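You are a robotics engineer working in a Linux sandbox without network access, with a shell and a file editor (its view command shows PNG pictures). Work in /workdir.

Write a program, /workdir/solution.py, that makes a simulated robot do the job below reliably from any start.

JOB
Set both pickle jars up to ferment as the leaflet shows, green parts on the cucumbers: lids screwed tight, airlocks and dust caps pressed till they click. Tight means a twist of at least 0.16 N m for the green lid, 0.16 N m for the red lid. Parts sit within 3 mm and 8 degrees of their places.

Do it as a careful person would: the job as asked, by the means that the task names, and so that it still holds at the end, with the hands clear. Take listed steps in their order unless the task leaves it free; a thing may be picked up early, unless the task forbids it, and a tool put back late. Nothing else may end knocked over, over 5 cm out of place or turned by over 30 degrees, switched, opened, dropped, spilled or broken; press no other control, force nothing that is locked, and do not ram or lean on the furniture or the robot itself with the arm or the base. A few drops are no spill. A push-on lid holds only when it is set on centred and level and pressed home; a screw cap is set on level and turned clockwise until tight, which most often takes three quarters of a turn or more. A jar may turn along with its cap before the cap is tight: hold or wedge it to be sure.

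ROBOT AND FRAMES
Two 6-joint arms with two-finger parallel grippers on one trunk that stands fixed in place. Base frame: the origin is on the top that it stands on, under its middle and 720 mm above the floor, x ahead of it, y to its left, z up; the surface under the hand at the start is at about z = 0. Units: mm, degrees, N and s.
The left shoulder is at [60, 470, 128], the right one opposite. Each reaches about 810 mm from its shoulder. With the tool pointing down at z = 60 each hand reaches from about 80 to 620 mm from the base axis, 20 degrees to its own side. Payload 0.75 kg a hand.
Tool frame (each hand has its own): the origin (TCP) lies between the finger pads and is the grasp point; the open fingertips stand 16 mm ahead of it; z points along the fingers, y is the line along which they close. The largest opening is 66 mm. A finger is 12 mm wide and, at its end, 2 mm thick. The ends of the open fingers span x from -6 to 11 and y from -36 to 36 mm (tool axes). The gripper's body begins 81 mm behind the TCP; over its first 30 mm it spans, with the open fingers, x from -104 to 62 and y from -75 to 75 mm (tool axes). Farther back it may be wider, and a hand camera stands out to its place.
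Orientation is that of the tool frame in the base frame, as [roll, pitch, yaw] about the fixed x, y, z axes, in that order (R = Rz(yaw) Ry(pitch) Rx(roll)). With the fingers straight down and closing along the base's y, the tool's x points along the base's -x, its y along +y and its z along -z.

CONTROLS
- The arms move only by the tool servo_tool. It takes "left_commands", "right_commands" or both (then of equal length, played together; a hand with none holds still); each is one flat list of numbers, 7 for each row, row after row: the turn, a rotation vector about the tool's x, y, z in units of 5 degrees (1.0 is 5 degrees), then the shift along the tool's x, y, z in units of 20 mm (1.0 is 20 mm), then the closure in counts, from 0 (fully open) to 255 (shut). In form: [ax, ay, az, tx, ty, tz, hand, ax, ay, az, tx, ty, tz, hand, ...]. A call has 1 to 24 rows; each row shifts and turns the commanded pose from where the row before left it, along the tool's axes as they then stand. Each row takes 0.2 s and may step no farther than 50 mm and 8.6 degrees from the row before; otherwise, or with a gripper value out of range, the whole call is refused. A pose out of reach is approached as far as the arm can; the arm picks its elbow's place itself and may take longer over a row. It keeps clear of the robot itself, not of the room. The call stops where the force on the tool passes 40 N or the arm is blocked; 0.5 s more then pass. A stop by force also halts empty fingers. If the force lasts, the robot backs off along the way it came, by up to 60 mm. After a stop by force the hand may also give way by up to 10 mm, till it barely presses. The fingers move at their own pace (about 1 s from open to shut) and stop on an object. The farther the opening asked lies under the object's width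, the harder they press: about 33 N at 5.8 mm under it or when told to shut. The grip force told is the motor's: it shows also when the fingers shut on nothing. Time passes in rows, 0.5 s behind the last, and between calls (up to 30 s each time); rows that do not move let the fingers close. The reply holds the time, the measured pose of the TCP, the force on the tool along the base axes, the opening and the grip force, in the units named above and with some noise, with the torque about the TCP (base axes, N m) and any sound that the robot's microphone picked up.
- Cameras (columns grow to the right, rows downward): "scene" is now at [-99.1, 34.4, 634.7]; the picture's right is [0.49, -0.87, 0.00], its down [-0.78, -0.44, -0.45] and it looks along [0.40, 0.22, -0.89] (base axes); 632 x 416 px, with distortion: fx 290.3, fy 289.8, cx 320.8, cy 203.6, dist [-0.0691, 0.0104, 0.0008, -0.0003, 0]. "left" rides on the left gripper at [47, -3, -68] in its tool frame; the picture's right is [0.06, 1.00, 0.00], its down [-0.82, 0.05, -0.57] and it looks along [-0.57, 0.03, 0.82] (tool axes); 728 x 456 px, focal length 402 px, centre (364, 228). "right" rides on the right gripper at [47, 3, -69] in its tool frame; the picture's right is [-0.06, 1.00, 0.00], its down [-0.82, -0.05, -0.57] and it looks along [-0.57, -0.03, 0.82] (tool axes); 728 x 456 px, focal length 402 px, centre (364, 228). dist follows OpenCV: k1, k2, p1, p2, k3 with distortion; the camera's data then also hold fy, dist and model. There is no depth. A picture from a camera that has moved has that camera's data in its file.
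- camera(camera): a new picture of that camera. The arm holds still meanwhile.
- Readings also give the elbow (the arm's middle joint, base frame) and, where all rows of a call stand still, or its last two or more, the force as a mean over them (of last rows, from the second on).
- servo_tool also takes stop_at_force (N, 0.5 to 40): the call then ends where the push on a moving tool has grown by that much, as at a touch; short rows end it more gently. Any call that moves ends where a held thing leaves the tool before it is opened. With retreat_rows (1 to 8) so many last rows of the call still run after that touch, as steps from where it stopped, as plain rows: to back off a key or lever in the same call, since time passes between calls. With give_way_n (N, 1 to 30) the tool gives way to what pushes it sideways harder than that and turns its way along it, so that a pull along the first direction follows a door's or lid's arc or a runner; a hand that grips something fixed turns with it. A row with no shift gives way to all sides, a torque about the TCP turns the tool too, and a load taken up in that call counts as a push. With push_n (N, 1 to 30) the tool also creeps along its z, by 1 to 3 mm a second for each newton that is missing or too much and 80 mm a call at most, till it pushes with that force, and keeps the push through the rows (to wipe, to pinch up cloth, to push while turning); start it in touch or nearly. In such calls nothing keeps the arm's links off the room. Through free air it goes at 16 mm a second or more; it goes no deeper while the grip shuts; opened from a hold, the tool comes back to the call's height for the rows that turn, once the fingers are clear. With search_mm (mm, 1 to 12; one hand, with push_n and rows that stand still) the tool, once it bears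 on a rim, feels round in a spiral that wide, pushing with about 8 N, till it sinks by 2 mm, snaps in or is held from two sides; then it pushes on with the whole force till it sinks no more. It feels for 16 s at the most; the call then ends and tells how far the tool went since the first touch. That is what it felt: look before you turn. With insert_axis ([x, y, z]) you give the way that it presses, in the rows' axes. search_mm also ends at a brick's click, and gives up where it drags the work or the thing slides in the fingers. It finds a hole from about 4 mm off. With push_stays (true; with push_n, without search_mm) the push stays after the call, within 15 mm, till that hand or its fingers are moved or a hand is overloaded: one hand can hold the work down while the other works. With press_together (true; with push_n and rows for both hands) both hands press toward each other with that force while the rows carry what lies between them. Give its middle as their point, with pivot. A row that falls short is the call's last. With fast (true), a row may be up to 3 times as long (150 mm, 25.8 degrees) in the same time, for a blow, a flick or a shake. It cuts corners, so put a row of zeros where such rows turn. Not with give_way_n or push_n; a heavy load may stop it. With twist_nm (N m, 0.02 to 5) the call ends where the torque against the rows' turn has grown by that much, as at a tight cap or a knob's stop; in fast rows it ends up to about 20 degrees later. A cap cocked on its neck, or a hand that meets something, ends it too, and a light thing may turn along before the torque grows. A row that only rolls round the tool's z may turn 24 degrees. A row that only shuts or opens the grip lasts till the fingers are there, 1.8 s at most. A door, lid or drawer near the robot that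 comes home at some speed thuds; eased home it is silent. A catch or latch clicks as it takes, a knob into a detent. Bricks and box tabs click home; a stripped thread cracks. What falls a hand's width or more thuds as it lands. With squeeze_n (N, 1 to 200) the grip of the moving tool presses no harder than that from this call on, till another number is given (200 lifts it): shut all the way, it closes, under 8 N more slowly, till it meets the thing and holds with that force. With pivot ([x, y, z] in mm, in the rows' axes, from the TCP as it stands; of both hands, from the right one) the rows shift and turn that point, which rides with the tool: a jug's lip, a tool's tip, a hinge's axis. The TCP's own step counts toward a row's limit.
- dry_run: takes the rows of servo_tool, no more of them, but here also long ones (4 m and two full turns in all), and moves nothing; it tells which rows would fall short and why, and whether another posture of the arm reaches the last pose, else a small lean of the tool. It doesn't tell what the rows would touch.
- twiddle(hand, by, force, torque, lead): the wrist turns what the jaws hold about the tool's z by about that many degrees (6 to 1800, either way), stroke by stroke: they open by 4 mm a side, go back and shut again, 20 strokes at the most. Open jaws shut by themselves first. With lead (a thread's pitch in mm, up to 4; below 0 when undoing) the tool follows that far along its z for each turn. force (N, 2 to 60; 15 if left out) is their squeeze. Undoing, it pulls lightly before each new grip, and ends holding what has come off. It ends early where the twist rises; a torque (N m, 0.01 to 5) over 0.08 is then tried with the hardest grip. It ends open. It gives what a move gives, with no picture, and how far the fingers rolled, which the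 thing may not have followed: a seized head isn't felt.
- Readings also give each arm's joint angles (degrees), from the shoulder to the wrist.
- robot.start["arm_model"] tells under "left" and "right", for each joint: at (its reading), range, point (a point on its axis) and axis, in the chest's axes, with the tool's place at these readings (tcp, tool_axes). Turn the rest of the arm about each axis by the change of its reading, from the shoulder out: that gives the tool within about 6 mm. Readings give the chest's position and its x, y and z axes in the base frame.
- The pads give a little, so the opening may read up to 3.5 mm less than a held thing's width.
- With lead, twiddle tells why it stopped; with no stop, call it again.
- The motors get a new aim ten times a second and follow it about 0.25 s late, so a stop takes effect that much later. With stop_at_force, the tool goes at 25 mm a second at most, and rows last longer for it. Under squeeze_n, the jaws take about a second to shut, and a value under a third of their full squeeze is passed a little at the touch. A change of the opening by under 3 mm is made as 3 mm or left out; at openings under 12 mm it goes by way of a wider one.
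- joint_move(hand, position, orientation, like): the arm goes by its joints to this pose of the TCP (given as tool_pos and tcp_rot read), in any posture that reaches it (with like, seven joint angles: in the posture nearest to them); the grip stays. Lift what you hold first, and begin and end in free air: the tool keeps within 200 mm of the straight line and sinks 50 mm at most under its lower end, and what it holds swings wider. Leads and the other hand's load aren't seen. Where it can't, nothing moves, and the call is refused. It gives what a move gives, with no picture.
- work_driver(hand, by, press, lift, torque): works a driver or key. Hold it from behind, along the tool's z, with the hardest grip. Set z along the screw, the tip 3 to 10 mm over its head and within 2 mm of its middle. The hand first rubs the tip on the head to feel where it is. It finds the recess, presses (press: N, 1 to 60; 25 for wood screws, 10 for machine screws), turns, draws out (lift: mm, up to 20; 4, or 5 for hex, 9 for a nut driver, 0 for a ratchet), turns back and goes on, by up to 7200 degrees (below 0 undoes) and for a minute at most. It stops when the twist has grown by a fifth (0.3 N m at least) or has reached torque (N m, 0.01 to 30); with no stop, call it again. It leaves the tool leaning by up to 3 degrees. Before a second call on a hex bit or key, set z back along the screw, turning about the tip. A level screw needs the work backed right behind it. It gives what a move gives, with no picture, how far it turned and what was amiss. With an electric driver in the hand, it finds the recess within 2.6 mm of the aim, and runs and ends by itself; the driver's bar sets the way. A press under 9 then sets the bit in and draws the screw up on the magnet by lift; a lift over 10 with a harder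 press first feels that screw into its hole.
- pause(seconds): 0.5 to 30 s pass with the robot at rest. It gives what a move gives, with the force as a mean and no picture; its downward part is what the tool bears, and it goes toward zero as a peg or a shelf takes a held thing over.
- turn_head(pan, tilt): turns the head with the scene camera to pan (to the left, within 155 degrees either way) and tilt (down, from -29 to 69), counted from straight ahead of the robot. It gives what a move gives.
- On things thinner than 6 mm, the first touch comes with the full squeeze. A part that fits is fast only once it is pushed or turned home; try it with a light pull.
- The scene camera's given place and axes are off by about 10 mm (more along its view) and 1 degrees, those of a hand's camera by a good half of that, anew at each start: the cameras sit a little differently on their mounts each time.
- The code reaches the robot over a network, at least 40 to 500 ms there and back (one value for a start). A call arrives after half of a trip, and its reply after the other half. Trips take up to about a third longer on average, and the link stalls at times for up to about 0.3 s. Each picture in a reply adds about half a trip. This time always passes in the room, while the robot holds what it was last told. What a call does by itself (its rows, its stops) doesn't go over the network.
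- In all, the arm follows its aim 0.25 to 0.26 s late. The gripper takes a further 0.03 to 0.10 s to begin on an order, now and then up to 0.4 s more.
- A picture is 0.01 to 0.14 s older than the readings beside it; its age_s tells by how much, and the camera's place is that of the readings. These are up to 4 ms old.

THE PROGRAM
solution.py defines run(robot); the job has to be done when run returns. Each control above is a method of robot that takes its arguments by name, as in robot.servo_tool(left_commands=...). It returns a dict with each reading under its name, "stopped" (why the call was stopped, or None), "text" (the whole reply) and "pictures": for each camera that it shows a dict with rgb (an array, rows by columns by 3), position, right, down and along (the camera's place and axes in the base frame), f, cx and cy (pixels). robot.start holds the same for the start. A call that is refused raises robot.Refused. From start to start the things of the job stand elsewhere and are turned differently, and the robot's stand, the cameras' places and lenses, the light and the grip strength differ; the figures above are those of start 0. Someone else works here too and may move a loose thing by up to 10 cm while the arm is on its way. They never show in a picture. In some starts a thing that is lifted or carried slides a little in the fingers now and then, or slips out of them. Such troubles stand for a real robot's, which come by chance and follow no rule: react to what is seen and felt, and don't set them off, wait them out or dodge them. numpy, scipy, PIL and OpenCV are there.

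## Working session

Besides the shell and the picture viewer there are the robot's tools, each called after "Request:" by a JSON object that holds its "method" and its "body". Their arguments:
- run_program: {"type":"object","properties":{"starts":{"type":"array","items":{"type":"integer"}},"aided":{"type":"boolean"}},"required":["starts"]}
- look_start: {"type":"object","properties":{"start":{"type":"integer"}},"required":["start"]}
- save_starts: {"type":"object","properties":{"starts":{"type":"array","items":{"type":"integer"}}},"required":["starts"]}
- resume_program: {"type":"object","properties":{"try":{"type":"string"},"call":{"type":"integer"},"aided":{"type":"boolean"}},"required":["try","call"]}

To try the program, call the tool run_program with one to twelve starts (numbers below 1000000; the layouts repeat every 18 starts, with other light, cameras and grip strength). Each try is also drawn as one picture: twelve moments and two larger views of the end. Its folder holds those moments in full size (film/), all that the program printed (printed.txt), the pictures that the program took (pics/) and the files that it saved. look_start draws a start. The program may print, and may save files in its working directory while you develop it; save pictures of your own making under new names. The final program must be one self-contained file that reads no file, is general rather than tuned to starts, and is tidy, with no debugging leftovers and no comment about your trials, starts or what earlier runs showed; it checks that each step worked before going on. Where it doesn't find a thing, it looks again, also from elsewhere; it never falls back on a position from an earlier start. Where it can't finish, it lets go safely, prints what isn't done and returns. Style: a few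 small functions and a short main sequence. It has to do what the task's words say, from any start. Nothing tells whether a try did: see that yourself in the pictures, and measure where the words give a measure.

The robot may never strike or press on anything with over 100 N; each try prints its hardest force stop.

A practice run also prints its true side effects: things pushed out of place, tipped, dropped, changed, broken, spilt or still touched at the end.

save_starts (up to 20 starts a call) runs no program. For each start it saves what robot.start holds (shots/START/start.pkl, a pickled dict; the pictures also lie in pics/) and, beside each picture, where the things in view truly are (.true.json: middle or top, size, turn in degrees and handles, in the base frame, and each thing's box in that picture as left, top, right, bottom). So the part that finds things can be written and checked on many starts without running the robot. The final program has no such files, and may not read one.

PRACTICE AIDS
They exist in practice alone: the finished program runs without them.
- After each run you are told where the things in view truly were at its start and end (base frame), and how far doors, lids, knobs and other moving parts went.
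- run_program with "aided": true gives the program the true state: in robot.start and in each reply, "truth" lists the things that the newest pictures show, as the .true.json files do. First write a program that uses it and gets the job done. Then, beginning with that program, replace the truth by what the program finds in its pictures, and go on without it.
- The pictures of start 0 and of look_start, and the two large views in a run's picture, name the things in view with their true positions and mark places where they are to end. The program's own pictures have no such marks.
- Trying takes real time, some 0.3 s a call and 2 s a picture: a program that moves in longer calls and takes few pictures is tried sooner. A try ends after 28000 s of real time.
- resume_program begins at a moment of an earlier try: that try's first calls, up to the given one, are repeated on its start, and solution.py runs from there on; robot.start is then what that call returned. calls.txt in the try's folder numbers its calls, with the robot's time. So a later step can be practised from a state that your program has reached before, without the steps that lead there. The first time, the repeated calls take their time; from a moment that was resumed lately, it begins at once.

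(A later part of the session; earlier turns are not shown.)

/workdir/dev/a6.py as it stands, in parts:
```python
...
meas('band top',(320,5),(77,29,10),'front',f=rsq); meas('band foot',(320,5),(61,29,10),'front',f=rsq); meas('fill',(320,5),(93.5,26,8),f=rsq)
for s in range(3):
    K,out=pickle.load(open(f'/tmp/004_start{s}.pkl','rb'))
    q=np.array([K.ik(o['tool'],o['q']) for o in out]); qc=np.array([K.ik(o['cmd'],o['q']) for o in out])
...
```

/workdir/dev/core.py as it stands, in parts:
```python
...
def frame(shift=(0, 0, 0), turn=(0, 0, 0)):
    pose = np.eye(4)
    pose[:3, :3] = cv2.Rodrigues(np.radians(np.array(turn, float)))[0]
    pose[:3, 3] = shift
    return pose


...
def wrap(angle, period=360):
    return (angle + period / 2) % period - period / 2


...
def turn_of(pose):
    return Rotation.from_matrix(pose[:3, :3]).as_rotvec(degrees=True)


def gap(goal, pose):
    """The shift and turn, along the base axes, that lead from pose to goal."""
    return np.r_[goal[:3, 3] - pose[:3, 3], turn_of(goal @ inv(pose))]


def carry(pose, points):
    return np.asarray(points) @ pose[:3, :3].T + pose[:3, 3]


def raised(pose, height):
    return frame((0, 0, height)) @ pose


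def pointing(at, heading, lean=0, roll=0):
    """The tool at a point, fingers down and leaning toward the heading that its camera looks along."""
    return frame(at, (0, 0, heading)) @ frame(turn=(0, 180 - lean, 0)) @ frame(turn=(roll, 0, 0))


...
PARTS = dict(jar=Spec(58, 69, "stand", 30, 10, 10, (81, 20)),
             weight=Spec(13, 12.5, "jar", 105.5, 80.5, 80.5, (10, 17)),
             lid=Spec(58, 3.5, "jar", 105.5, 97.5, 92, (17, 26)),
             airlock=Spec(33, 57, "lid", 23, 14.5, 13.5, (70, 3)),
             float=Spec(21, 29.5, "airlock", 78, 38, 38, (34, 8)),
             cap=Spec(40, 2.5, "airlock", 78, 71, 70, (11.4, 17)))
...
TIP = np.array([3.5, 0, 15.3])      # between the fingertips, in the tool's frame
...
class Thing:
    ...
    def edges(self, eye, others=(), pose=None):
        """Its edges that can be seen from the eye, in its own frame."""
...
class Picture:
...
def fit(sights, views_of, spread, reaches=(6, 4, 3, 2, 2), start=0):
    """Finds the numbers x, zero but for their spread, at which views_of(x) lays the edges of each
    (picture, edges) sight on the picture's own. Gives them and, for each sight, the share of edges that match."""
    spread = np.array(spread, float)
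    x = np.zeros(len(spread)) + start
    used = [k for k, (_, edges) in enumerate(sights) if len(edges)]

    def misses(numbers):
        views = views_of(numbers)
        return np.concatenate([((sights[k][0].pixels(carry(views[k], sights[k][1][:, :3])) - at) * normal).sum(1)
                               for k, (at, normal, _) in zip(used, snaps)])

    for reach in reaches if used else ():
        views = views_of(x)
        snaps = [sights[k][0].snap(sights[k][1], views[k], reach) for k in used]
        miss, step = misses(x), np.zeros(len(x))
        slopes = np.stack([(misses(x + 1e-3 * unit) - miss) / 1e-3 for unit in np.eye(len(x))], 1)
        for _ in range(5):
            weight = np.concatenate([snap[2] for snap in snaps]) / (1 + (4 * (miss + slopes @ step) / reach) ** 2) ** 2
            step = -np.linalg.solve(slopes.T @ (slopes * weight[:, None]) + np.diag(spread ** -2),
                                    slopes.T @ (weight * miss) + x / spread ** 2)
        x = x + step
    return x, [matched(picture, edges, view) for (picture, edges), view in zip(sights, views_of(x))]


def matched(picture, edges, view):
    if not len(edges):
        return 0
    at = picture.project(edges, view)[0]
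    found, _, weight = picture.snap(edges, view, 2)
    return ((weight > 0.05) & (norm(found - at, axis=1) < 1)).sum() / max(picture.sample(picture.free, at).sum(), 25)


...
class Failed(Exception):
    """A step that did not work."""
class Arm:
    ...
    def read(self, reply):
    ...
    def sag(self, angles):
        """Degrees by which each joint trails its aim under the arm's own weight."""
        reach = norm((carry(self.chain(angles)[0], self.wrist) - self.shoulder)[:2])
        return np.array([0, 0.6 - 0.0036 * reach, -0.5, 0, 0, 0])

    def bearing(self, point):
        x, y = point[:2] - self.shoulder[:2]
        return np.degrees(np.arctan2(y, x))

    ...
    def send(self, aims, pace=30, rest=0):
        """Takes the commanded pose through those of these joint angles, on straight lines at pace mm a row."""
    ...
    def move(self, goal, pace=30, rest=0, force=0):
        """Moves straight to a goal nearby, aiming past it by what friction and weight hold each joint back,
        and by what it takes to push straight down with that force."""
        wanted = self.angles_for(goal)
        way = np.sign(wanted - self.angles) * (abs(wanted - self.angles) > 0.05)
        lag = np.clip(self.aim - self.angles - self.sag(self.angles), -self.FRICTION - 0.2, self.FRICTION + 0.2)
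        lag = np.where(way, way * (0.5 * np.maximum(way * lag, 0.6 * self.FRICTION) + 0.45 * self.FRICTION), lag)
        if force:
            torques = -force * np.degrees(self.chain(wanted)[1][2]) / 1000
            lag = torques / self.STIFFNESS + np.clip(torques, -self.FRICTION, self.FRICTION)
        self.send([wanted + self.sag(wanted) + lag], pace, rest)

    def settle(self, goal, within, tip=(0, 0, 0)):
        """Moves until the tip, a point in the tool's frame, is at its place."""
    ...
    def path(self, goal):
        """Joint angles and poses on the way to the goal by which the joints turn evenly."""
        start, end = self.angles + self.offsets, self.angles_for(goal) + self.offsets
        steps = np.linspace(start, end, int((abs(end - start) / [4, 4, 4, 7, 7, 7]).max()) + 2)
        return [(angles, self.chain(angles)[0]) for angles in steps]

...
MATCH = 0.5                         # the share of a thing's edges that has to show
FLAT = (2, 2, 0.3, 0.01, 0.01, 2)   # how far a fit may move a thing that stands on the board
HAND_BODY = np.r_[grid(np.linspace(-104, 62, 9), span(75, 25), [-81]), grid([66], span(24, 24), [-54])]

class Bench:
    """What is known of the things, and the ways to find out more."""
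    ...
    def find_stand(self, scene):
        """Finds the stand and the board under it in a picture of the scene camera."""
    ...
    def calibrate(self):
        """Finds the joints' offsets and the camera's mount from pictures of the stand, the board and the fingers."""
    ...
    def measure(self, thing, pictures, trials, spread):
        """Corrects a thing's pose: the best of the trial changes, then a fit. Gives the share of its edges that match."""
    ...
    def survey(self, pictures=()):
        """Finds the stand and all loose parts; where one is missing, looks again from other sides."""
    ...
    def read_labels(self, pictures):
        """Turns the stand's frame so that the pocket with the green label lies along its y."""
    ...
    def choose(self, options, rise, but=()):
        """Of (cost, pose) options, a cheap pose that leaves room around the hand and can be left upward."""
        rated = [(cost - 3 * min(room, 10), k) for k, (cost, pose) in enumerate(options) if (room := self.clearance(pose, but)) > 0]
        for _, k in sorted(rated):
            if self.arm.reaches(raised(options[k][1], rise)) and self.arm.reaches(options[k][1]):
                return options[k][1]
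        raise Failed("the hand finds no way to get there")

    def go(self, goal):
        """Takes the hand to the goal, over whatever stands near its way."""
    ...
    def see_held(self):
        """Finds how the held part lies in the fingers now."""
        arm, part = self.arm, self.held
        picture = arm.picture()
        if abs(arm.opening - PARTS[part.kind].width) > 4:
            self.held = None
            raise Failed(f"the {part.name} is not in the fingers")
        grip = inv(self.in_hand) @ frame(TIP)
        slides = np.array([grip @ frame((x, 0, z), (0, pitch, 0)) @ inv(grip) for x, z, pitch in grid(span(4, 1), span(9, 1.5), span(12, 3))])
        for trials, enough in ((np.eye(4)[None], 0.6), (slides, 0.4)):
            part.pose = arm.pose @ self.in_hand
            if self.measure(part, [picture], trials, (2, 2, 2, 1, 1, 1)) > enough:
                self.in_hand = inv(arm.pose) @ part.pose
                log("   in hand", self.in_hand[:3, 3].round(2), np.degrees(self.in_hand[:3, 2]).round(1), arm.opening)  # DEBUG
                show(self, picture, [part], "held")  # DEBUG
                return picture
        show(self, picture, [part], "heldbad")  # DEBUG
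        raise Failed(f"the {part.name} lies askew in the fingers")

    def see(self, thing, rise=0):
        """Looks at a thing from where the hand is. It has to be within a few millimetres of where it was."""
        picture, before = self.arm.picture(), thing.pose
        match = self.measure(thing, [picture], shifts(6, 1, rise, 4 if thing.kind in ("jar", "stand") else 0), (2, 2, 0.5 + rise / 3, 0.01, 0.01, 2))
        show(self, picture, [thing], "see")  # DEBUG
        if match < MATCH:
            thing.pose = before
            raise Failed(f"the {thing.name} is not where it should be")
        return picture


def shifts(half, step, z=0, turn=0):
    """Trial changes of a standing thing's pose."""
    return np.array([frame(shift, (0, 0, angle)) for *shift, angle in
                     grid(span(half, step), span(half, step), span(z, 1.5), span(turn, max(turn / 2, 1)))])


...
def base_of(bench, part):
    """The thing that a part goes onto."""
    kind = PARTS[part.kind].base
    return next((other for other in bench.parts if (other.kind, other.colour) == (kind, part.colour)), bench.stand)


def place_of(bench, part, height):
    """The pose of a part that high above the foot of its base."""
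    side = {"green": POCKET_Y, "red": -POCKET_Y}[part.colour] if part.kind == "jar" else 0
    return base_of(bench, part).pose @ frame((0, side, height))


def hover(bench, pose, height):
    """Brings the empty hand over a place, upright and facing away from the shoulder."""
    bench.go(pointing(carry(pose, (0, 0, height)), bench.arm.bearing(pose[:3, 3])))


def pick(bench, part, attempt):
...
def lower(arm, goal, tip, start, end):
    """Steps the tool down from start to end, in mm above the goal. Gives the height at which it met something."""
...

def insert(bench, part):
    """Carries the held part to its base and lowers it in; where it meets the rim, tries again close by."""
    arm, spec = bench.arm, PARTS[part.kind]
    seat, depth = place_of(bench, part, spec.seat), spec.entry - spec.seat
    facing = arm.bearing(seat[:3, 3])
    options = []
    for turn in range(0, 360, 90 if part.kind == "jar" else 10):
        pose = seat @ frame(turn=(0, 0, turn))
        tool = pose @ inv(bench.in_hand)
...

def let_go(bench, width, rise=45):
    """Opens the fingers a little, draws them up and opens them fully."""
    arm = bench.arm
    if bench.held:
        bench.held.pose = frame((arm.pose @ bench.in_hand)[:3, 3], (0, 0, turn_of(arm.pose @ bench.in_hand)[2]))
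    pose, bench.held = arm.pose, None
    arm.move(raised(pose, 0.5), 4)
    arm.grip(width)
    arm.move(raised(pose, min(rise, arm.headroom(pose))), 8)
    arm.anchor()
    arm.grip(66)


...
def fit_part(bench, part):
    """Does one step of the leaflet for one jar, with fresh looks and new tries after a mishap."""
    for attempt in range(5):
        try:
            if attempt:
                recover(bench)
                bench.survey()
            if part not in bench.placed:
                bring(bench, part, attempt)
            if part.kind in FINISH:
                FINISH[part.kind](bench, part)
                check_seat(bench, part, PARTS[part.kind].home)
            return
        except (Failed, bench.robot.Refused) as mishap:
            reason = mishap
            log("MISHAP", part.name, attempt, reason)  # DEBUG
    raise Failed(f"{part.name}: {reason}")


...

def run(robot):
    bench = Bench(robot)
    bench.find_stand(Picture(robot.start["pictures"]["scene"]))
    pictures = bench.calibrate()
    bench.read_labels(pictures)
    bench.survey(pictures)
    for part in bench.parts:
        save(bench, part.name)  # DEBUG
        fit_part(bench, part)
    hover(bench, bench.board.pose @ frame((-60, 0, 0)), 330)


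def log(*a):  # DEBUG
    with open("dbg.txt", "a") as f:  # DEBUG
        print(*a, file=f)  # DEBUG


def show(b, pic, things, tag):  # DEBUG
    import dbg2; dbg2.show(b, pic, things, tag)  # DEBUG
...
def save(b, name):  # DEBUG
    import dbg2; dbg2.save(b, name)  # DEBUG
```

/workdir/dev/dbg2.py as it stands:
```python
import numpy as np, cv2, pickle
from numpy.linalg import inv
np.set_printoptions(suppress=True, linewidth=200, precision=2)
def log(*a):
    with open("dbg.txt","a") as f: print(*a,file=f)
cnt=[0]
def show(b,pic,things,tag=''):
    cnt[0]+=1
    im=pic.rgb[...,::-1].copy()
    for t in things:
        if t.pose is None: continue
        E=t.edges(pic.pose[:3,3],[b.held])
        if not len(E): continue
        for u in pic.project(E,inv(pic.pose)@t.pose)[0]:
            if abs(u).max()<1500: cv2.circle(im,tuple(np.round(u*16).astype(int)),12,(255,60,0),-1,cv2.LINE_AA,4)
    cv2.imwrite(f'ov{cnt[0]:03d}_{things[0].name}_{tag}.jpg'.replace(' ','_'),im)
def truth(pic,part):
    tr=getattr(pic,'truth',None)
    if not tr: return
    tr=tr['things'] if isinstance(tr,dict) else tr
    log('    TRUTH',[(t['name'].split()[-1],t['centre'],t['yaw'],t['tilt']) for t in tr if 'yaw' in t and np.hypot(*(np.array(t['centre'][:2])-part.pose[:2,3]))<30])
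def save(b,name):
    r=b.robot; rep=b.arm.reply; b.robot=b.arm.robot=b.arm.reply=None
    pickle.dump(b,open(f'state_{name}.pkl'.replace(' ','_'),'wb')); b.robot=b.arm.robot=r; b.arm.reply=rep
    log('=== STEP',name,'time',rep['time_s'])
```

View /tmp/m.png

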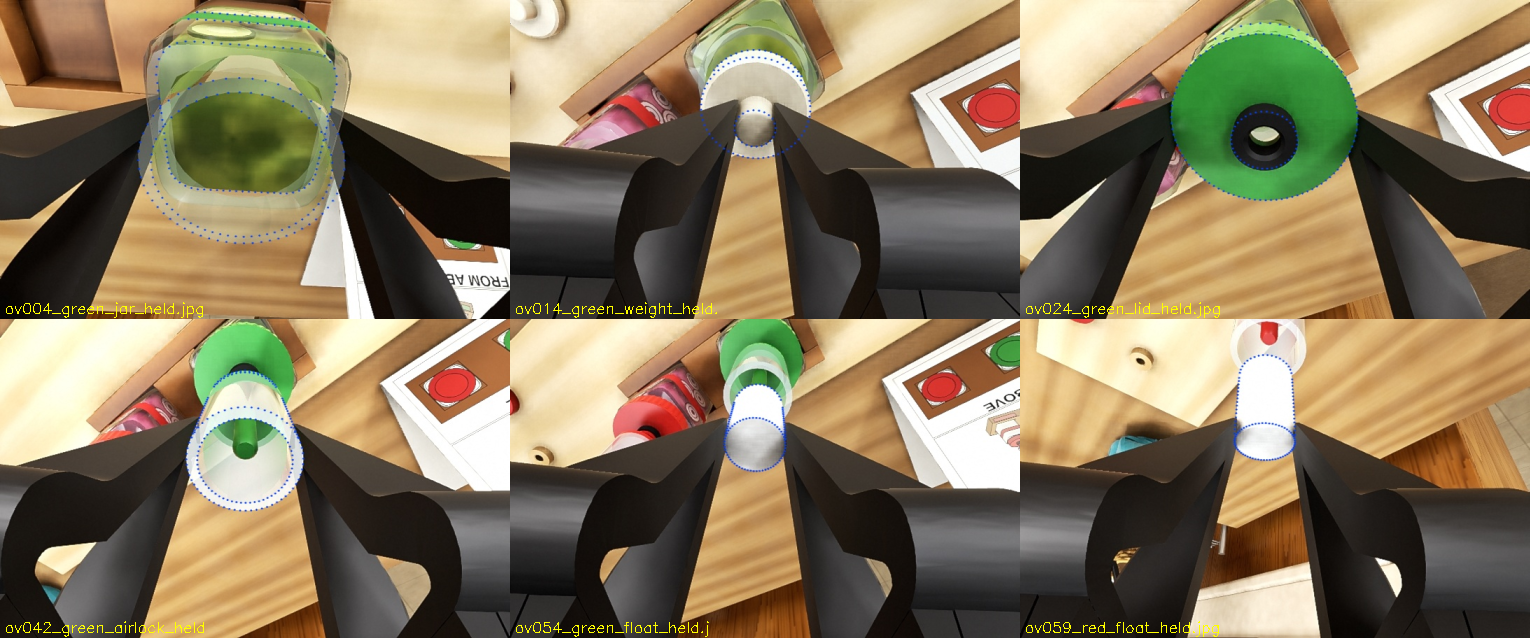

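```bash
cd /workdir; cat > dev/exp2.py <<'E'
import pickle, dbg2
from core import *
def load(robot, path):
    b=pickle.load(open('/workdir/runs/'+path,'rb')); b.robot=b.arm.robot=robot; b.arm.reply=robot.start
    return b,{p.name:p for p in b.parts}
def hook(arm, goal, tip, depth, tilt=10):
    for back, height, t in ((2, 5.5, 1), (2, 3, 1), (2, 0.5, 1), (0.5, -1, 1), (-1, -2, 0.8), (-1, -3, 0.4), (0, -4, 0)):
        pose=raised(goal, depth + height) @ frame(tip) @ frame((back,0,0), (0, -tilt*t, 0)) @ frame(-tip)
        if height>5: arm.settle(pose,0.8,tip)
        else: arm.move(pose, 4, rest=2)
        log("     k", height, gap(arm.pose @ frame(tip), goal @ frame(tip))[:3].round(1), arm.push, arm.reply['left_ft_force'][:2])
def capexp(robot):
    b,P=load(robot,'020_start1/state_green_cap.pkl'); arm=b.arm
    part=P['green cap']; spec=PARTS['cap']; base=base_of(b,part)
    hover(b, place_of(b, part, spec.entry), 55); b.see(base,1.5)
    pick(b,part,0)
    seat, depth = place_of(b, part, spec.seat), spec.entry - spec.seat
    tool=pointing((0,0,0),arm.bearing(seat[:3,3])); seat=frame(seat[:3,3],(0,0,turn_of(tool@b.in_hand)[2]))
    b.go(raised(seat @ inv(b.in_hand), depth + 16))
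    save(b,'hover')
    for dx,dy in [(0,0),(1.2,0),(-1.2,0),(0,1.2),(0,-1.2),(1.2,1.2),(-1.2,-1.2),(-1.2,1.2),(1.2,-1.2),(0,2.2),(0,0)]:
        pic=b.see_held(); tip=b.in_hand[:3,3]
        old=base.pose; b.measure(base,[pic],shifts(2,0.5),(2,2,0.01,0.01,0.01,0.01)); new=base.pose; base.pose=old
        goal=frame(gap(new,old)[:3])@seat@inv(b.in_hand)@frame((dx,dy,0))
        log('TRIAL',dx,dy)
        hook(arm,goal,tip,depth)
        met=lower(arm,goal,tip,depth-4,-7)
        log('RESULT',dx,dy,met)
        arm.move(raised(goal, depth + 14), 4)
E
cat > solution.py <<'E'
import sys; sys.path.insert(0,'/workdir/dev')
from exp2 import capexp as run
E
```

```text
(no output)
```

Request:
{"method": "resume_program", "body": {"try": "020_start1", "call": 685, "aided": true}}

```text
start 1: the program ran to its end; ended at 1079 s after 173 calls; force stops 0; side effects: pj cap green is still touched; picture: runs/021_start1/film.png
truly, at the start (base frame, mm): cucumber jar middle [320.0, 365.0, 65.0], turned -90.0 degrees; pickle weight middle [225.0, 255.0, 24.0], turned -90.0 degrees; airlock float middle [220.0, 503.0, 29.0], turned -90.0 degrees; onion jar middle [320.0, 5.0, 65.0], turned -90.0 degrees; pickle weight middle [225.0, 115.0, 24.0], turned -90.0 degrees; airlock float middle [220.0, -133.0, 29.0], turned -90.0 degrees; green lid middle [226.0, 345.0, 24.0], turned -90.0 degrees; green airlock middle [295.0, 460.0, 51.0], turned -90.0 degrees; green dust cap middle [220.0, 433.0, 18.0], turned -90.0 degrees; red lid middle [226.0, 25.0, 24.0], turned -90.0 degrees; red airlock middle [295.0, -90.0, 51.0], turned -90.0 degrees; red dust cap middle [220.0, -63.0, 18.0], turned -90.0 degrees; teal gym shorts middle [409.0, -324.0, 34.0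], its own corners (two of the hem, then the upper outer ends) [[363.0, -314.0, 1.0], [372.0, -443.0, 1.0], [476.0, -442.0, 5.0], [502.0, -294.0, 2.0]], the middle of its top edge [429.0, -400.0, 1.0], 18% lying open; jar stand middle [330.0, 185.0, 27.0], turned -90.0 degrees; pickling board middle [300.0, 185.0, 11.0], turned -90.0 degrees; pickling leaflet middle [543.0, 540.0, 133.0], turned -91.0 degrees
truly, at the end (base frame, mm): cucumber jar middle [334.0, 238.0, 75.0], turned -92.0 degrees; airlock float middle [335.0, 240.0, 182.0], turned -142.0 degrees; onion jar middle [332.0, 129.0, 75.0], turned -93.0 degrees; airlock float middle [333.0, 129.0, 182.0], turned -70.0 degrees; green lid middle [334.0, 238.0, 126.0], turned 127.0 degrees; green airlock middle [334.0, 238.0, 166.0], turned -132.0 degrees; green dust cap middle [333.0, 240.0, 226.0], turned -116.0 degrees; red lid middle [332.0, 129.0, 126.0], turned -164.0 degrees; red airlock middle [332.0, 129.0, 166.0], turned -71.0 degrees; red dust cap middle [220.0, -63.0, 18.0], turned -90.0 degrees; jar stand middle [333.0, 184.0, 27.0], turned -91.0 degrees; teal gym shorts middle [409.0, -324.0, 34.0], its own corners (two of the hem, then the upper outer ends) [[363.0, -314.0, 1.0], [372.0, -443.0, 1.0], [476.0, -442.0, 5.0], [502.0, -294.0, 2.0]], the middle of its top edge [429.0, -400.0, 1.0], 18% lying open; pickling board middle [300.0, 185.0, 11.0], turned -90.0 degrees; pickling leaflet middle [543.0, 540.0, 133.0], turned -91.0 degrees
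```

```bash
cd /workdir/runs; d=$(ls -d 021*); cat $d/printed.txt; grep -v -E "settle|measure green cap" $d/dbg.txt | cut -c1-70
```

```text
   measure green airlock [-0.33  0.18  0.33  0.    0.    0.02] [0.86]
PICK green cap tool [ -0.  -0. -15.] room 22.0
  gripped 39.5 27.4 [-1.  -0.4 -0.5  0.1  0.  -0. ]
   in hand [ 2.22 -0.   17.56] [  0.3  -0.1 -57.3] 39.5
=== STEP hover time 886.7
   in hand [ 2.25  0.   17.44] [  0.4  -0.1 -57.3] 39.5
   measure green airlock [ 0.09 -0.05  0.    0.   -0.   -0.  ] [0.76]
TRIAL 0 0
     k 5.5 [-1.   1.  12.6] 2.4 [2.8, -1.3]
     k 3 [-1.7  2.   8.9] 1.1 [2.7, -3.0]
     k 0.5 [-1.2  1.7  7.6] 1.54 [2.1, -2.4]
     k -1 [-0.5  0.7  4. ] 1.66 [0.2, -0.6]
     k -2 [-0.9  0.1  4.3] -1.67 [-2.3, 2.2]
     k -3 [ 0.3 -0.5  5. ] -1.91 [-2.3, 2.1]
     k -4 [-0.2  0.2  4.6] -1.31 [-2.0, 2.5]
     h 1.3 [-0.1  0.1  2.2] 1.75
     h -0.3 [-0.2 -0.1 -0.2] 1.77
     h -2.0 [-0.1 -0.2 -1. ] 3.68
     h -3.7 [ 0.4 -0.5 -1.1] 8.36
RESULT 0 0 -1.075714139231195
   in hand [ 2.27  0.   17.43] [  0.4  -0.  -57.3] 39.5
   measure green airlock [-0.08 -0.23  0.    0.   -0.   -0.  ] [0.73]
TRIAL 1.2 0
     k 5.5 [-1.6  1.6 11.8] 0.6 [3.2, -3.0]
     k 3 [-2.   1.5  9.1] 1.11 [2.7, -2.3]
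     k 0.5 [-2.3  2.   6.8] 1.39 [3.0, -2.8]
     k -1 [-1.3  2.   6.4] -1.49 [-2.2, 2.0]
     k -2 [0.9 0.5 5.9] -1.84 [-2.4, 2.1]
     k -3 [0.7 0.2 5.3] -0.24 [-3.4, 2.0]
     k -4 [-0.2  0.4  5.4] 0.09 [-3.0, 3.1]
     h 1.3 [ 0.4 -0.2  5.5] 8.46
     h -0.3 [-0.   0.3  1.3] 7.78
     h -2.0 [-0.4 -0.2  1.2] 6.28
     h -3.7 [-0.2 -0.6 -1.1] 6.9
     h -5.3 [ 0.5 -0.8 -1.9] 9.87
     h -7.0 [ 0.8 -0.8 -2. ] 13.96
RESULT 1.2 0 -1.9925869698930114
   in hand [ 2.29 -0.01 16.85] [  0.3  -0.  -57.3] 39.5
   measure green airlock [ 0.19 -0.09 -0.    0.   -0.   -0.  ] [0.72]
TRIAL -1.2 0
     k 5.5 [-1.8  1.5 12.4] 1.1 [2.4, -1.5]
     k 3 [-1.6  1.   9.7] 1.35 [2.5, -2.8]
     k 0.5 [-1.9  1.3  7. ] 1.3 [2.5, -1.9]
     k -1 [-0.2  0.3  6.8] -1.12 [-2.4, 2.1]
     k -2 [ 0.2 -0.   5.6] -1.64 [-2.8, 2.7]
     k -3 [-0.3  0.1  4.6] -2.02 [-2.1, 3.6]
     k -4 [-0.3  0.5  4.1] -2.05 [-3.4, 3.2]
     h 1.3 [-0.   0.2  1.5] 1.49
     h -0.3 [-0.   0.3 -0.2] 1.79
     h -2.0 [-0.1  0.1 -1.2] 6.3
RESULT -1.2 0 -1.1753707850019737
   in hand [ 2.25  0.   16.89] [  0.4  -0.  -57.3] 39.5
   measure green airlock [ 0.21 -0.18  0.   -0.   -0.   -0.  ] [0.76]
TRIAL 0 1.2
     k 5.5 [-1.5  1.5 11.3] 1.9 [3.4, -3.0]
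     k 3 [-1.1  1.9 10.2] 1.77 [3.1, -2.4]
     k 0.5 [-1.5  1.2  8.3] 0.95 [0.2, 0.5]
     k -1 [-1.3  1.   7.4] 1.18 [-0.2, -0.3]
     k -2 [-0.2 -0.8  5.5] -1.21 [-2.5, 1.6]
     k -3 [-0.  -0.5  5.7] -1.1 [-3.1, 1.7]
     k -4 [ 0.1 -0.6  5.6] -0.07 [-3.2, 1.6]
     h 1.3 [ 0.1 -1.2  5.3] 11.38
     h -0.3 [ 0.2 -1.3  4.9] 13.94
     h -2.0 [ 0.5 -1.5  4.8] 15.3
RESULT 0 1.2 4.801818891598629
   in hand [ 2.29 -0.12 16.55] [  0.3   0.5 -57.3] 39.5
   measure green airlock [ 0.23 -0.27  0.   -0.    0.   -0.  ] [0.73]
TRIAL 0 -1.2
     k 5.5 [-1.2  1.3 11.6] 1.0 [2.1, -2.2]
     k 3 [-0.7  1.9 10.3] 1.27 [2.8, -3.8]
     k 0.5 [-1.6  1.4  9.5] 1.07 [-0.1, 0.2]
     k -1 [-0.5  0.9  6.6] 1.09 [-0.1, -0.6]
     k -2 [ 0.7 -0.2  5. ] -1.79 [-2.2, 1.9]
     k -3 [ 1.  -0.   5.5] -1.01 [-2.6, 3.0]
     k -4 [0.8 0.  5.6] 0.24 [-1.5, 2.3]
     h 1.3 [0.4 0.4 5.5] 9.38
     h -0.3 [ 1.  -0.3  4.9] 13.58
     h -2.0 [ 1.3 -0.4  4.3] 14.42
RESULT 0 -1.2 4.260770366333475
   in hand [ 2.25  0.11 15.96] [  0.3  -0.2 -57.3] 39.7
   measure green airlock [ 0.26 -0.42 -0.    0.   -0.   -0.  ] [0.77]
TRIAL 1.2 1.2
     k 5.5 [-1.3  1.6 14.2] 1.1 [2.2, -1.0]
     k 3 [-1.2  1.3 11.6] 1.15 [0.0, -0.3]
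     k 0.5 [-0.6  2.   7.8] 1.26 [0.1, 0.3]
     k -1 [-0.2  1.   5.9] 1.22 [0.2, 1.3]
     k -2 [ 0.6 -0.7  5.8] -1.05 [-2.3, 2.1]
     k -3 [ 0.6 -0.3  5.7] -0.85 [-2.6, 1.7]
     k -4 [0.4 0.3 5.7] 0.18 [-2.2, 1.7]
     h 1.3 [ 1.3 -0.2  5.6] 11.25
     h -0.3 [ 1.4 -0.4  5.1] 12.81
     h -2.0 [ 1.3 -0.7  5. ] 14.72
RESULT 1.2 1.2 5.023578903836977
   in hand [ 2.38  0.02 15.56] [  0.2  -0.  -57.3] 39.7
   measure green airlock [ 0.54 -0.5  -0.    0.   -0.   -0.  ] [0.69]
TRIAL -1.2 -1.2
     k 5.5 [-0.7  1.3 12.8] 0.6 [1.5, -0.8]
     k 3 [-0.7  1.3 10.4] 1.22 [4.2, -2.3]
     k 0.5 [-0.6  1.8  7.3] 1.83 [0.4, -1.6]
     k -1 [-0.4  1.9  6.3] -2.01 [-2.4, 2.1]
     k -2 [1.  0.  5.1] -1.3 [-3.3, 2.9]
     k -3 [ 0.4 -0.1  5.2] -1.99 [-2.2, 2.4]
     k -4 [0.1 0.4 4.2] -1.79 [-3.3, 2.3]
     h 1.3 [0.2 0.  3.5] 2.21
     h -0.3 [-0.1  0.1 -0.3] 1.55
     h -2.0 [ 0.3  0.2 -1. ] 1.21
     h -3.7 [ 0.6  0.1 -1.2] 9.32
RESULT -1.2 -1.2 -1.1706526754011009
   in hand [ 2.31  0.   15.66] [  0.3  -0.  -57.3] 39.7
   measure green airlock [ 0.3  -0.63 -0.    0.   -0.   -0.  ] [0.82]
TRIAL -1.2 1.2
     k 5.5 [-1.4  1.7 11.3] 0.8 [0.7, 0.2]
     k 3 [-1.   1.4  9.5] 1.52 [0.6, -0.9]
     k 0.5 [-0.7  1.6  8.7] 1.24 [-0.1, 0.5]
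     k -1 [-0.3  0.9  7. ] 3.43 [-1.4, 1.1]
     k -2 [0.2 0.  6.6] 1.17 [-2.9, 3.3]
     k -3 [-0.   0.2  6. ] -1.03 [-2.3, 2.4]
     k -4 [-0.2  0.   5.7] 0.47 [-3.8, 1.5]
     h 1.3 [ 0.2 -0.4  5.4] 11.36
     h -0.3 [ 0.3 -0.5  5.3] 13.27
     h -2.0 [ 0.6 -0.7  5. ] 15.03
RESULT -1.2 1.2 5.045009278239149
   in hand [ 2.37 -0.06 15.45] [  0.2   0.4 -57.3] 39.7
   measure green airlock [ 0.99 -0.99 -0.   -0.   -0.   -0.  ] [0.76]
TRIAL 1.2 -1.2
     k 5.5 [-1.2  1.5 12.7] -2.1 [-0.9, 0.9]
     k 3 [-2.2  1.2 10.7] 1.63 [-0.3, -0.8]
     k 0.5 [-1.3  1.   8.5] 1.31 [1.1, 0.0]
     k -1 [-0.8  0.5  6.2] 1.29 [-0.6, 0.2]
     k -2 [0.  0.1 5.4] -1.75 [-1.9, 1.6]
     k -3 [0.8 0.4 5.8] -1.79 [-2.6, 2.0]
     k -4 [0.4 0.9 5.5] -1.43 [-2.1, 2.3]
     h 1.3 [ 1.5 -0.   5.4] 9.44
     h -0.3 [ 1.4 -0.2  4.6] 10.95
     h -2.0 [0.4 0.1 0.9] 6.29
     h -3.7 [ 0.9 -0.5 -0.7] 6.44
     h -5.3 [ 1.4 -0.3 -1.9] 6.91
     h -7.0 [ 1.3 -0.2 -2.2] 11.0
RESULT 1.2 -1.2 -2.15984538486984
   in hand [ 2.41  0.01 14.06] [ -0.    0.1 -57.3] 39.7
   measure green airlock [ 0.91 -0.94 -0.   -0.   -0.   -0.  ] [0.81]
TRIAL 0 2.2
     k 5.5 [-0.9  1.2 11.9] 1.2 [2.1, -3.0]
     k 3 [-1.3  1.2 10.5] 1.03 [2.8, -2.2]
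     k 0.5 [-1.   2.   8.3] 1.74 [0.3, 0.0]
     k -1 [-0.7  1.7  8.2] 0.52 [-3.6, 2.3]
     k -2 [1.  0.1 8.2] 1.97 [-3.1, 2.5]
     k -3 [ 0.3 -0.2  7.5] 2.2 [-3.4, 2.1]
     k -4 [-0.5 -0.1  6.5] 2.28 [-2.9, 2.5]
     h 1.3 [-0.8  0.7  6.2] 8.11
     h -0.3 [ 0.  -0.3  5.6] 12.12
     h -2.0 [ 0.9 -0.6  5.2] 15.79
RESULT 0 2.2 5.204852002579457
   in hand [ 2.37 -0.08 14.16] [ -0.5   0.2 -57.3] 39.0
   measure green airlock [ 1.11 -1.25 -0.   -0.    0.    0.  ] [0.76]
TRIAL 0 0
     k 5.5 [-0.9  1.5 12.5] 2.1 [3.4, -2.8]
     k 3 [-1.7  1.8  9.8] 0.99 [2.9, -1.6]
     k 0.5 [-1.4  2.2  8.2] 1.84 [0.5, 0.3]
     k -1 [0.1 0.9 6.5] -1.03 [-1.5, 2.2]
     k -2 [1.1 0.5 6.7] -1.71 [-2.2, 1.9]
     k -3 [1.2 0.2 6.1] 0.02 [-1.9, 2.1]
     k -4 [0.6 0.4 5.4] -0.3 [-1.9, 2.3]
     h 1.3 [ 0.8 -0.7  5.3] 8.53
     h -0.3 [ 0.9 -1.   5.2] 13.56
     h -2.0 [ 1.  -1.1  5.2] 15.42
RESULT 0 0 5.203734366077896
```

```bash
cd /workdir; cat >> dev/exp2.py <<'E'
def capexp2(robot):
    b,P=load(robot,'020_start1/state_green_cap.pkl'); arm=b.arm
    part=P['green cap']; spec=PARTS['cap']; base=base_of(b,part)
    hover(b, place_of(b, part, spec.entry), 55); b.see(base,1.5)
    pick(b,part,0)
    seat, depth = place_of(b, part, spec.seat), spec.entry - spec.seat
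    tool=pointing((0,0,0),arm.bearing(seat[:3,3])); seat=frame(seat[:3,3],(0,0,turn_of(tool@b.in_hand)[2]))
    b.go(raised(seat @ inv(b.in_hand), depth + 16))
    for tilt in (7,0,10):
      for dx,dy in [(0,0),(0.8,0),(1.6,0),(0.8,1),(0.8,-1),(0,1),(0,-1),(-0.8,0)] if tilt else [(0,0)]*4:
        pic=b.see_held(); tip=b.in_hand[:3,3]
        old=base.pose; b.measure(base,[pic],shifts(3,0.5),(2,2,0.01,0.01,0.01,0.01)); new=base.pose; base.pose=old
        level=frame(gap(new,old)[:3])@seat@inv(b.in_hand)
        goal=level@frame(tip)@frame((dx,dy,0),(0,-tilt,0))@frame(-tip)
        log('TRIAL',tilt,dx,dy)
        arm.settle(raised(goal,depth+7),0.6,tip)
        met=lower(arm,goal,tip,depth+7,-7)
        log('RESULT',tilt,dx,dy,round(met,1),'at',(inv(level@frame(tip))@arm.pose@frame(tip))[:2,3].round(1))
        arm.move(raised(level, depth + 14), 4)
E
cat > solution.py <<'E'
import sys; sys.path.insert(0,'/workdir/dev')
from exp2 import capexp2 as run
E
```

```text
(no output)
```

Request:
{"method": "resume_program", "body": {"try": "020_start1", "call": 685}}

```text
start 1: the program ran to its end; ended at 1165 s after 259 calls; force stops 0; side effects: pj cap green is still touched; picture: runs/022_start1/film.png
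truly, at the start (base frame, mm): cucumber jar middle [320.0, 365.0, 65.0], turned -90.0 degrees; pickle weight middle [225.0, 255.0, 24.0], turned -90.0 degrees; airlock float middle [220.0, 503.0, 29.0], turned -90.0 degrees; onion jar middle [320.0, 5.0, 65.0], turned -90.0 degrees; pickle weight middle [225.0, 115.0, 24.0], turned -90.0 degrees; airlock float middle [220.0, -133.0, 29.0], turned -90.0 degrees; green lid middle [226.0, 345.0, 24.0], turned -90.0 degrees; green airlock middle [295.0, 460.0, 51.0], turned -90.0 degrees; green dust cap middle [220.0, 433.0, 18.0], turned -90.0 degrees; red lid middle [226.0, 25.0, 24.0], turned -90.0 degrees; red airlock middle [295.0, -90.0, 51.0], turned -90.0 degrees; red dust cap middle [220.0, -63.0, 18.0], turned -90.0 degrees; teal gym shorts middle [409.0, -324.0, 34.0], its own corners (two of the hem, then the upper outer ends) [[363.0, -314.0, 1.0], [372.0, -443.0, 1.0], [476.0, -442.0, 5.0], [502.0, -294.0, 2.0]], the middle of its top edge [429.0, -400.0, 1.0], 18% lying open; jar stand middle [330.0, 185.0, 27.0], turned -90.0 degrees; pickling board middle [300.0, 185.0, 11.0], turned -90.0 degrees; pickling leaflet middle [543.0, 540.0, 133.0], turned -91.0 degrees
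truly, at the end (base frame, mm): cucumber jar middle [333.0, 239.0, 75.0], turned -93.0 degrees; airlock float middle [333.0, 242.0, 182.0], turned -137.0 degrees; onion jar middle [332.0, 129.0, 75.0], turned -93.0 degrees; airlock float middle [332.0, 129.0, 182.0], turned -70.0 degrees; green lid middle [333.0, 239.0, 126.0], turned 126.0 degrees; green airlock middle [333.0, 239.0, 166.0], turned -133.0 degrees; green dust cap middle [333.0, 241.0, 227.0], turned -117.0 degrees; red lid middle [332.0, 129.0, 126.0], turned -164.0 degrees; red airlock middle [332.0, 129.0, 166.0], turned -71.0 degrees; red dust cap middle [220.0, -63.0, 18.0], turned -90.0 degrees; jar stand middle [332.0, 184.0, 27.0], turned -90.0 degrees; teal gym shorts middle [409.0, -324.0, 34.0], its own corners (two of the hem, then the upper outer ends) [[363.0, -314.0, 1.0], [372.0, -443.0, 1.0], [476.0, -442.0, 5.0], [502.0, -294.0, 2.0]], the middle of its top edge [429.0, -400.0, 1.0], 18% lying open; pickling board middle [300.0, 185.0, 11.0], turned -90.0 degrees; pickling leaflet middle [543.0, 540.0, 133.0], turned -91.0 degrees
```

```bash
cd /workdir/runs; d=$(ls -d 022*); cat $d/printed.txt; grep -E "RESULT|airlock|in hand" $d/dbg.txt | cut -c1-50 | paste - - - 
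```

```text
   measure green airlock [-0.34  0.18  0.33  0.   	   in hand [ 2.84  0.05 17.88] [  0.2  -0.3 -57.3]	   in hand [ 2.9   0.05 17.72] [  0.3  -0.3 -57.3]
   measure green airlock [ 0.08 -0.28  0.    0.   	RESULT 7 0 0 0.5 at [-0.3 -0.1]	   in hand [ 2.9   0.06 17.82] [  0.   -0.3 -57.3]
   measure green airlock [ 0.02 -0.09  0.   -0.   	RESULT 7 0.8 0 1.1 at [-0.   0.1]	   in hand [ 2.79 -0.02 17.2 ] [ -0.1  -0.3 -57.3]
   measure green airlock [-0.18  0.11  0.   -0.   	RESULT 7 1.6 0 3.8 at [ 0.7 -0.3]	   in hand [ 2.74 -0.03 17.22] [  0.1  -0.3 -57.3]
   measure green airlock [-0.1   0.05  0.    0.   	RESULT 7 0.8 1 4.2 at [0.3 0.2]	   in hand [ 2.78  0.01 17.15] [  0.1  -0.3 -57.3]
   measure green airlock [-0.08  0.1   0.    0.   	RESULT 7 0.8 -1 2.4 at [ 0.3 -0.4]	   in hand [ 2.54 -0.01 16.96] [  1.5  -0.2 -57.3]
   measure green airlock [-0.05  0.13  0.    0.   	RESULT 7 0 1 6.6 at [-0.3  0.7]	   in hand [ 2.69  0.02 18.24] [  0.   -0.2 -57.3]
   measure green airlock [ 0.03  0.11  0.    0.   	RESULT 7 0 -1 -1.2 at [-1.2 -0.4]	   in hand [ 2.95  0.02 17.74] [ -1.6  -0.  -57.3]
   measure green airlock [-0.09 -0.09  0.    0.   	RESULT 7 -0.8 0 -1.6 at [-1.3  0.2]	   in hand [ 2.82 -0.01 18.86] [ -2.2  -0.1 -57.3]
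   measure green airlock [-0.2  0.2  0.   0.  -0. 	RESULT 0 0 0 2.9 at [-0.8  0.1]	   in hand [ 2.99  0.02 16.39] [ -1.4  -0.3 -57.3]
   measure green airlock [ 0.04 -0.15  0.    0.   	RESULT 0 0 0 7.1 at [-0.5 -1.1]	   in hand [ 2.98  0.03 16.41] [ -1.4  -0.5 -57.3]
   measure green airlock [-0.01  0.36  0.    0.   	RESULT 0 0 0 6.1 at [-1.5  0.1]	   in hand [ 3.09  0.04 17.02] [ -1.6  -0.4 -57.3]
   measure green airlock [-0.06  0.22  0.    0.   	RESULT 0 0 0 -1.3 at [-0.8  0.1]	   in hand [ 3.07  0.06 17.04] [ -1.6  -0.3 -57.3]
   measure green airlock [-0.22  0.05  0.   -0.   	RESULT 10 0 0 0.4 at [-1.2 -0.2]	   in hand [ 3.16  0.07 17.29] [ -2.8  -0.3 -57.2]
   measure green airlock [-0.14  0.06  0.    0.   	RESULT 10 0.8 0 0.8 at [-0.6 -0.3]	   in hand [ 3.29 -0.   16.43] [ -3.5  -0.4 -57.2]
   measure green airlock [-0.24  0.3   0.    0.   	RESULT 10 1.6 0 2.0 at [ 0.3 -0.3]	   in hand [ 3.23  0.03 16.15] [ -2.7  -0.5 -57.2]
   measure green airlock [-0.32  0.03  0.    0.   	RESULT 10 0.8 1 9.0 at [0.3 2.2]	   in hand [ 3.2   0.03 16.19] [ -2.5  -0.6 -57.2]
   measure green airlock [-0.22  0.04  0.   -0.   	RESULT 10 0.8 -1 2.1 at [-0.4 -0.3]	   in hand [ 3.23  0.02 16.26] [ -2.9  -0.7 -57.2]
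   measure green airlock [ 0.02  0.13  0.    0.   	RESULT 10 0 1 8.5 at [-1.2  1.7]	   in hand [ 3.3   0.02 16.55] [ -4.2  -0.6 -57.1]
   measure green airlock [-0.16  0.24  0.    0.   	RESULT 10 0 -1 1.7 at [-1.2 -0. ]	   in hand [ 3.5   0.05 16.34] [ -4.9  -0.6 -57.1]
   measure green airlock [-0.16  0.01  0.    0.   	RESULT 10 -0.8 0 9.1 at [-2.3  0.9]	
```

```bash
cd /workdir/runs/020_start1
ls pics | head -5; ls pics | wc -l; python3 - <<'E'
import cv2,numpy as np,glob
ims=[]
for n in (53,54,58,59):
    im=cv2.imread(glob.glob(f'ov{n:03d}*')[0]); ims.append(cv2.resize(im[60:230,290:410],None,fx=3.2,fy=3.2,interpolation=cv2.INTER_CUBIC))
cv2.imwrite('/tmp/m.png',np.hstack(ims))
E
```

```text
000_left.json
000_left.png
000_right.json
000_right.png
000_scene.json
232
```

View /tmp/m.png

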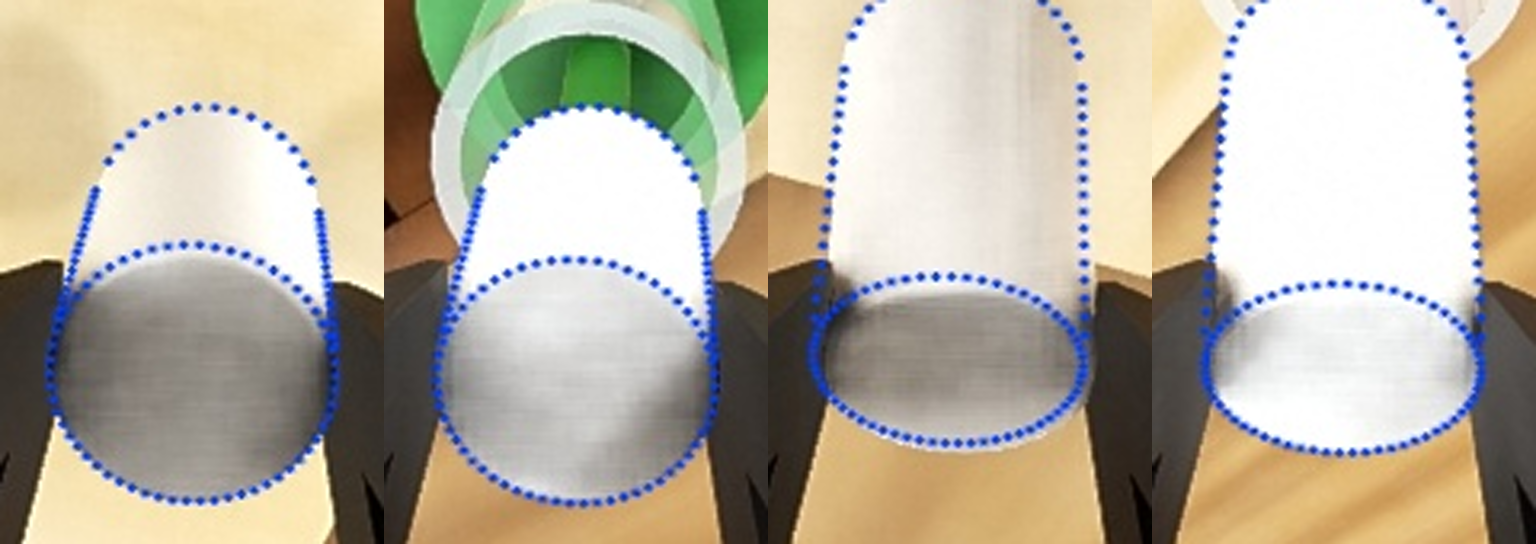

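```bash
cd /workdir; cp dev/core.py dev/core_020.py; python3 - <<'E'
s=open('dev/core.py').read()
def rep(a,b,n=1):
    global s
    assert s.count(a)>=1,(a,s.count(a))
    s=s.replace(a,b)
rep('''        for trials, enough in ((np.eye(4)[None], 0.6), (slides, 0.4)):
            part.pose = arm.pose @ self.in_hand
            if self.measure(part, [picture], trials, (2, 2, 2, 1, 1, 1)) > enough:''',
'''        first = LEVEL if part.kind == "float" else FREE
        for trials, spread, enough in ((shifts(2, 1), first, 0.6), (slides, FREE, 0.4)):
            part.pose = arm.pose @ self.in_hand
            if self.measure(part, [picture], trials, spread) > enough:''')
rep('''HAND_BODY =''','''LEVEL = (2, 2, 0.01, 0.01, 0.01, 2)
FREE = (2, 2, 2, 1, 1, 1)
HAND_BODY =''')
rep('''        show(self, picture, [thing], "see")  # DEBUG
''','''        show(self, picture, [thing], "see")  # DEBUG
        log("   AT", thing.name, thing.pose[:3, 3].round(2), round(match, 2))  # DEBUG
''')
a=s.index('def insert(bench, part):'); b=s.index('def let_go(')
s=s[:a]+'''def aim_at(bench, part, turn):
    """Looks at the held part and past it, and gives the tool's pose that seats it, and whether its base showed."""
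    base, picture = base_of(bench, part), bench.see_held()
    before = base.pose
    seen = base.kind == "airlock" and bench.measure(base, [picture], shifts(3, 0.5), LEVEL) > MATCH
    log("   around", [(t.kind, round(float(matched(picture, t.edges(picture.pose[:3, 3], [part]), inv(picture.pose) @ t.pose)), 2)) for t in (bench.stand, base)])  # DEBUG
    show(bench, picture, [base], "past")  # DEBUG
    base.pose = base.pose if seen else before
    return place_of(bench, part, PARTS[part.kind].seat) @ turn @ inv(bench.in_hand), seen


def insert(bench, part):
    """Carries the held part to its base and lowers it in; where it meets the rim, tries again close by."""
    arm, spec = bench.arm, PARTS[part.kind]
    seat, depth = place_of(bench, part, spec.seat), spec.entry - spec.seat
    facing = arm.bearing(seat[:3, 3])
    options = []
    for turn in range(0, 360, 90 if part.kind == "jar" else 10):
        pose = seat @ frame(turn=(0, 0, turn))
        tool = pose @ inv(bench.in_hand)
        heading = np.degrees(np.arctan2(-tool[0, 1], tool[1, 1]))
        options.append((abs(turn_of(pose @ inv(part.pose))[2] if part.kind == "jar" else wrap(heading - facing)) / 10, tool))
    stack = [bench.stand] + [other for other in bench.placed if other.colour == part.colour]
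    goal = bench.choose(options, depth + 20, stack)
    turn = inv(seat) @ goal @ bench.in_hand
    bench.go(raised(goal, depth + 16))
    for hop in range(12):
        hop_shift = frame(0.55 * np.sqrt(hop) * np.array([np.cos(2.4 * hop), np.sin(2.4 * hop), 0]))
        goal, tip = hop_shift @ aim_at(bench, part, turn)[0], bench.in_hand[:3, 3]
        tipped = goal @ frame(tip, (0, -7 * (part.kind == "cap"), 0)) @ frame(-tip)
        arm.settle(raised(tipped, depth + 7), 0.6, tip)
        if part.kind == "float":
            end = depth + 1.5 - carry(inv(bench.in_hand), TIP + [(-5, 0, 0), (5, 0, 0)])[:, 2].min()
            met = lower(arm, goal, tip, depth + 7, end)
            if met is None or met < end + 4:
                goal, seen = aim_at(bench, part, turn)
                if not seen:
                    raise Failed("the airlock is not where it should be")
                arm.settle(raised(goal, end if met is None else met + 1), 0.4, bench.in_hand[:3, 3])
                return
        else:
            met = lower(arm, tipped, tip, depth + 7, -7)
            if met is None:
                raise Failed(f"the {part.name} meets nothing at its place")
            if met < min(depth / 2, 4):
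                if part.kind == "cap":
                    arm.move(frame(gap(arm.pose @ frame(tip), goal @ frame(tip))[:3] * (1, 1, 0)) @ goal, 2, rest=2)
                    log("     levelled", gap(arm.pose @ frame(tip), goal @ frame(tip)).round(1), arm.push)  # DEBUG
                return
        log("   HOP", hop, met)  # DEBUG
        arm.move(raised(goal, depth + 14), 6)
    raise Failed(f"the {part.name} does not go in")


'''+s[b:]
rep('''        self.send([wanted + self.sag(wanted) + lag], pace, rest)
''','''        before = self.angles  # DEBUG
        self.send([wanted + self.sag(wanted) + lag], pace, rest)
        lagfile(before, wanted, self.aim, self.angles, self.sag(wanted), [force, self.push, self.closure, rest, self.reply["time_s"]])  # DEBUG
''')
rep('''def run(robot):
    bench = Bench(robot)
    bench.find_stand(Picture(robot.start["pictures"]["scene"]))
    pictures = bench.calibrate()
    bench.read_labels(pictures)
    bench.survey(pictures)
    for part in bench.parts:
        save(bench, part.name)  # DEBUG
        fit_part(bench, part)
    hover(bench, bench.board.pose @ frame((-60, 0, 0)), 330)
''','''def run(robot):
    bench = Bench(robot)
    try:
        bench.find_stand(Picture(robot.start["pictures"]["scene"]))
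        pictures = bench.calibrate()
        bench.read_labels(pictures)
        bench.survey(pictures)
        for part in bench.parts:
            save(bench, part.name)  # DEBUG
            fit_part(bench, part)
        hover(bench, bench.board.pose @ frame((-60, 0, 0)), 330)
    except Failed as mishap:
        print("Not done:", mishap)
''')
rep('''            log("MISHAP", part.name, attempt, reason)  # DEBUG
''','''            log("MISHAP", part.name, attempt, reason, bench.arm.reply["time_s"])  # DEBUG
            scene(bench)  # DEBUG
''')
rep('range(5):\n        try:','range(3):\n        try:')
s+='''def lagfile(*a):  # DEBUG
    with open("lag.txt", "a") as f: print(*np.round(np.concatenate(a), 3), file=f)  # DEBUG
def scene(b):  # DEBUG
    import dbg2; dbg2.scene(b)  # DEBUG
'''
open('dev/core.py','w').write(s)
E
cat >> dev/dbg2.py <<'E'
def scene(b):
    r=b.robot.camera(camera='scene'); cnt[0]+=1
    cv2.imwrite(f'ov{cnt[0]:03d}_scene.jpg',r['pictures']['scene']['rgb'][...,::-1])
    tr=r.get('truth')
    if tr:
        tr=tr['things'] if isinstance(tr,dict) else tr
        log('    SCENE',[(t['name'],[int(v) for v in t['centre']],t.get('tilt')) for t in tr if 'yaw' in t])
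E
cat > solution.py <<'E'
import sys; sys.path.insert(0,'/workdir/dev')
import dbg2
from core import *
E
cd dev; python3 -c "import core"
```

```text
(no output)
```

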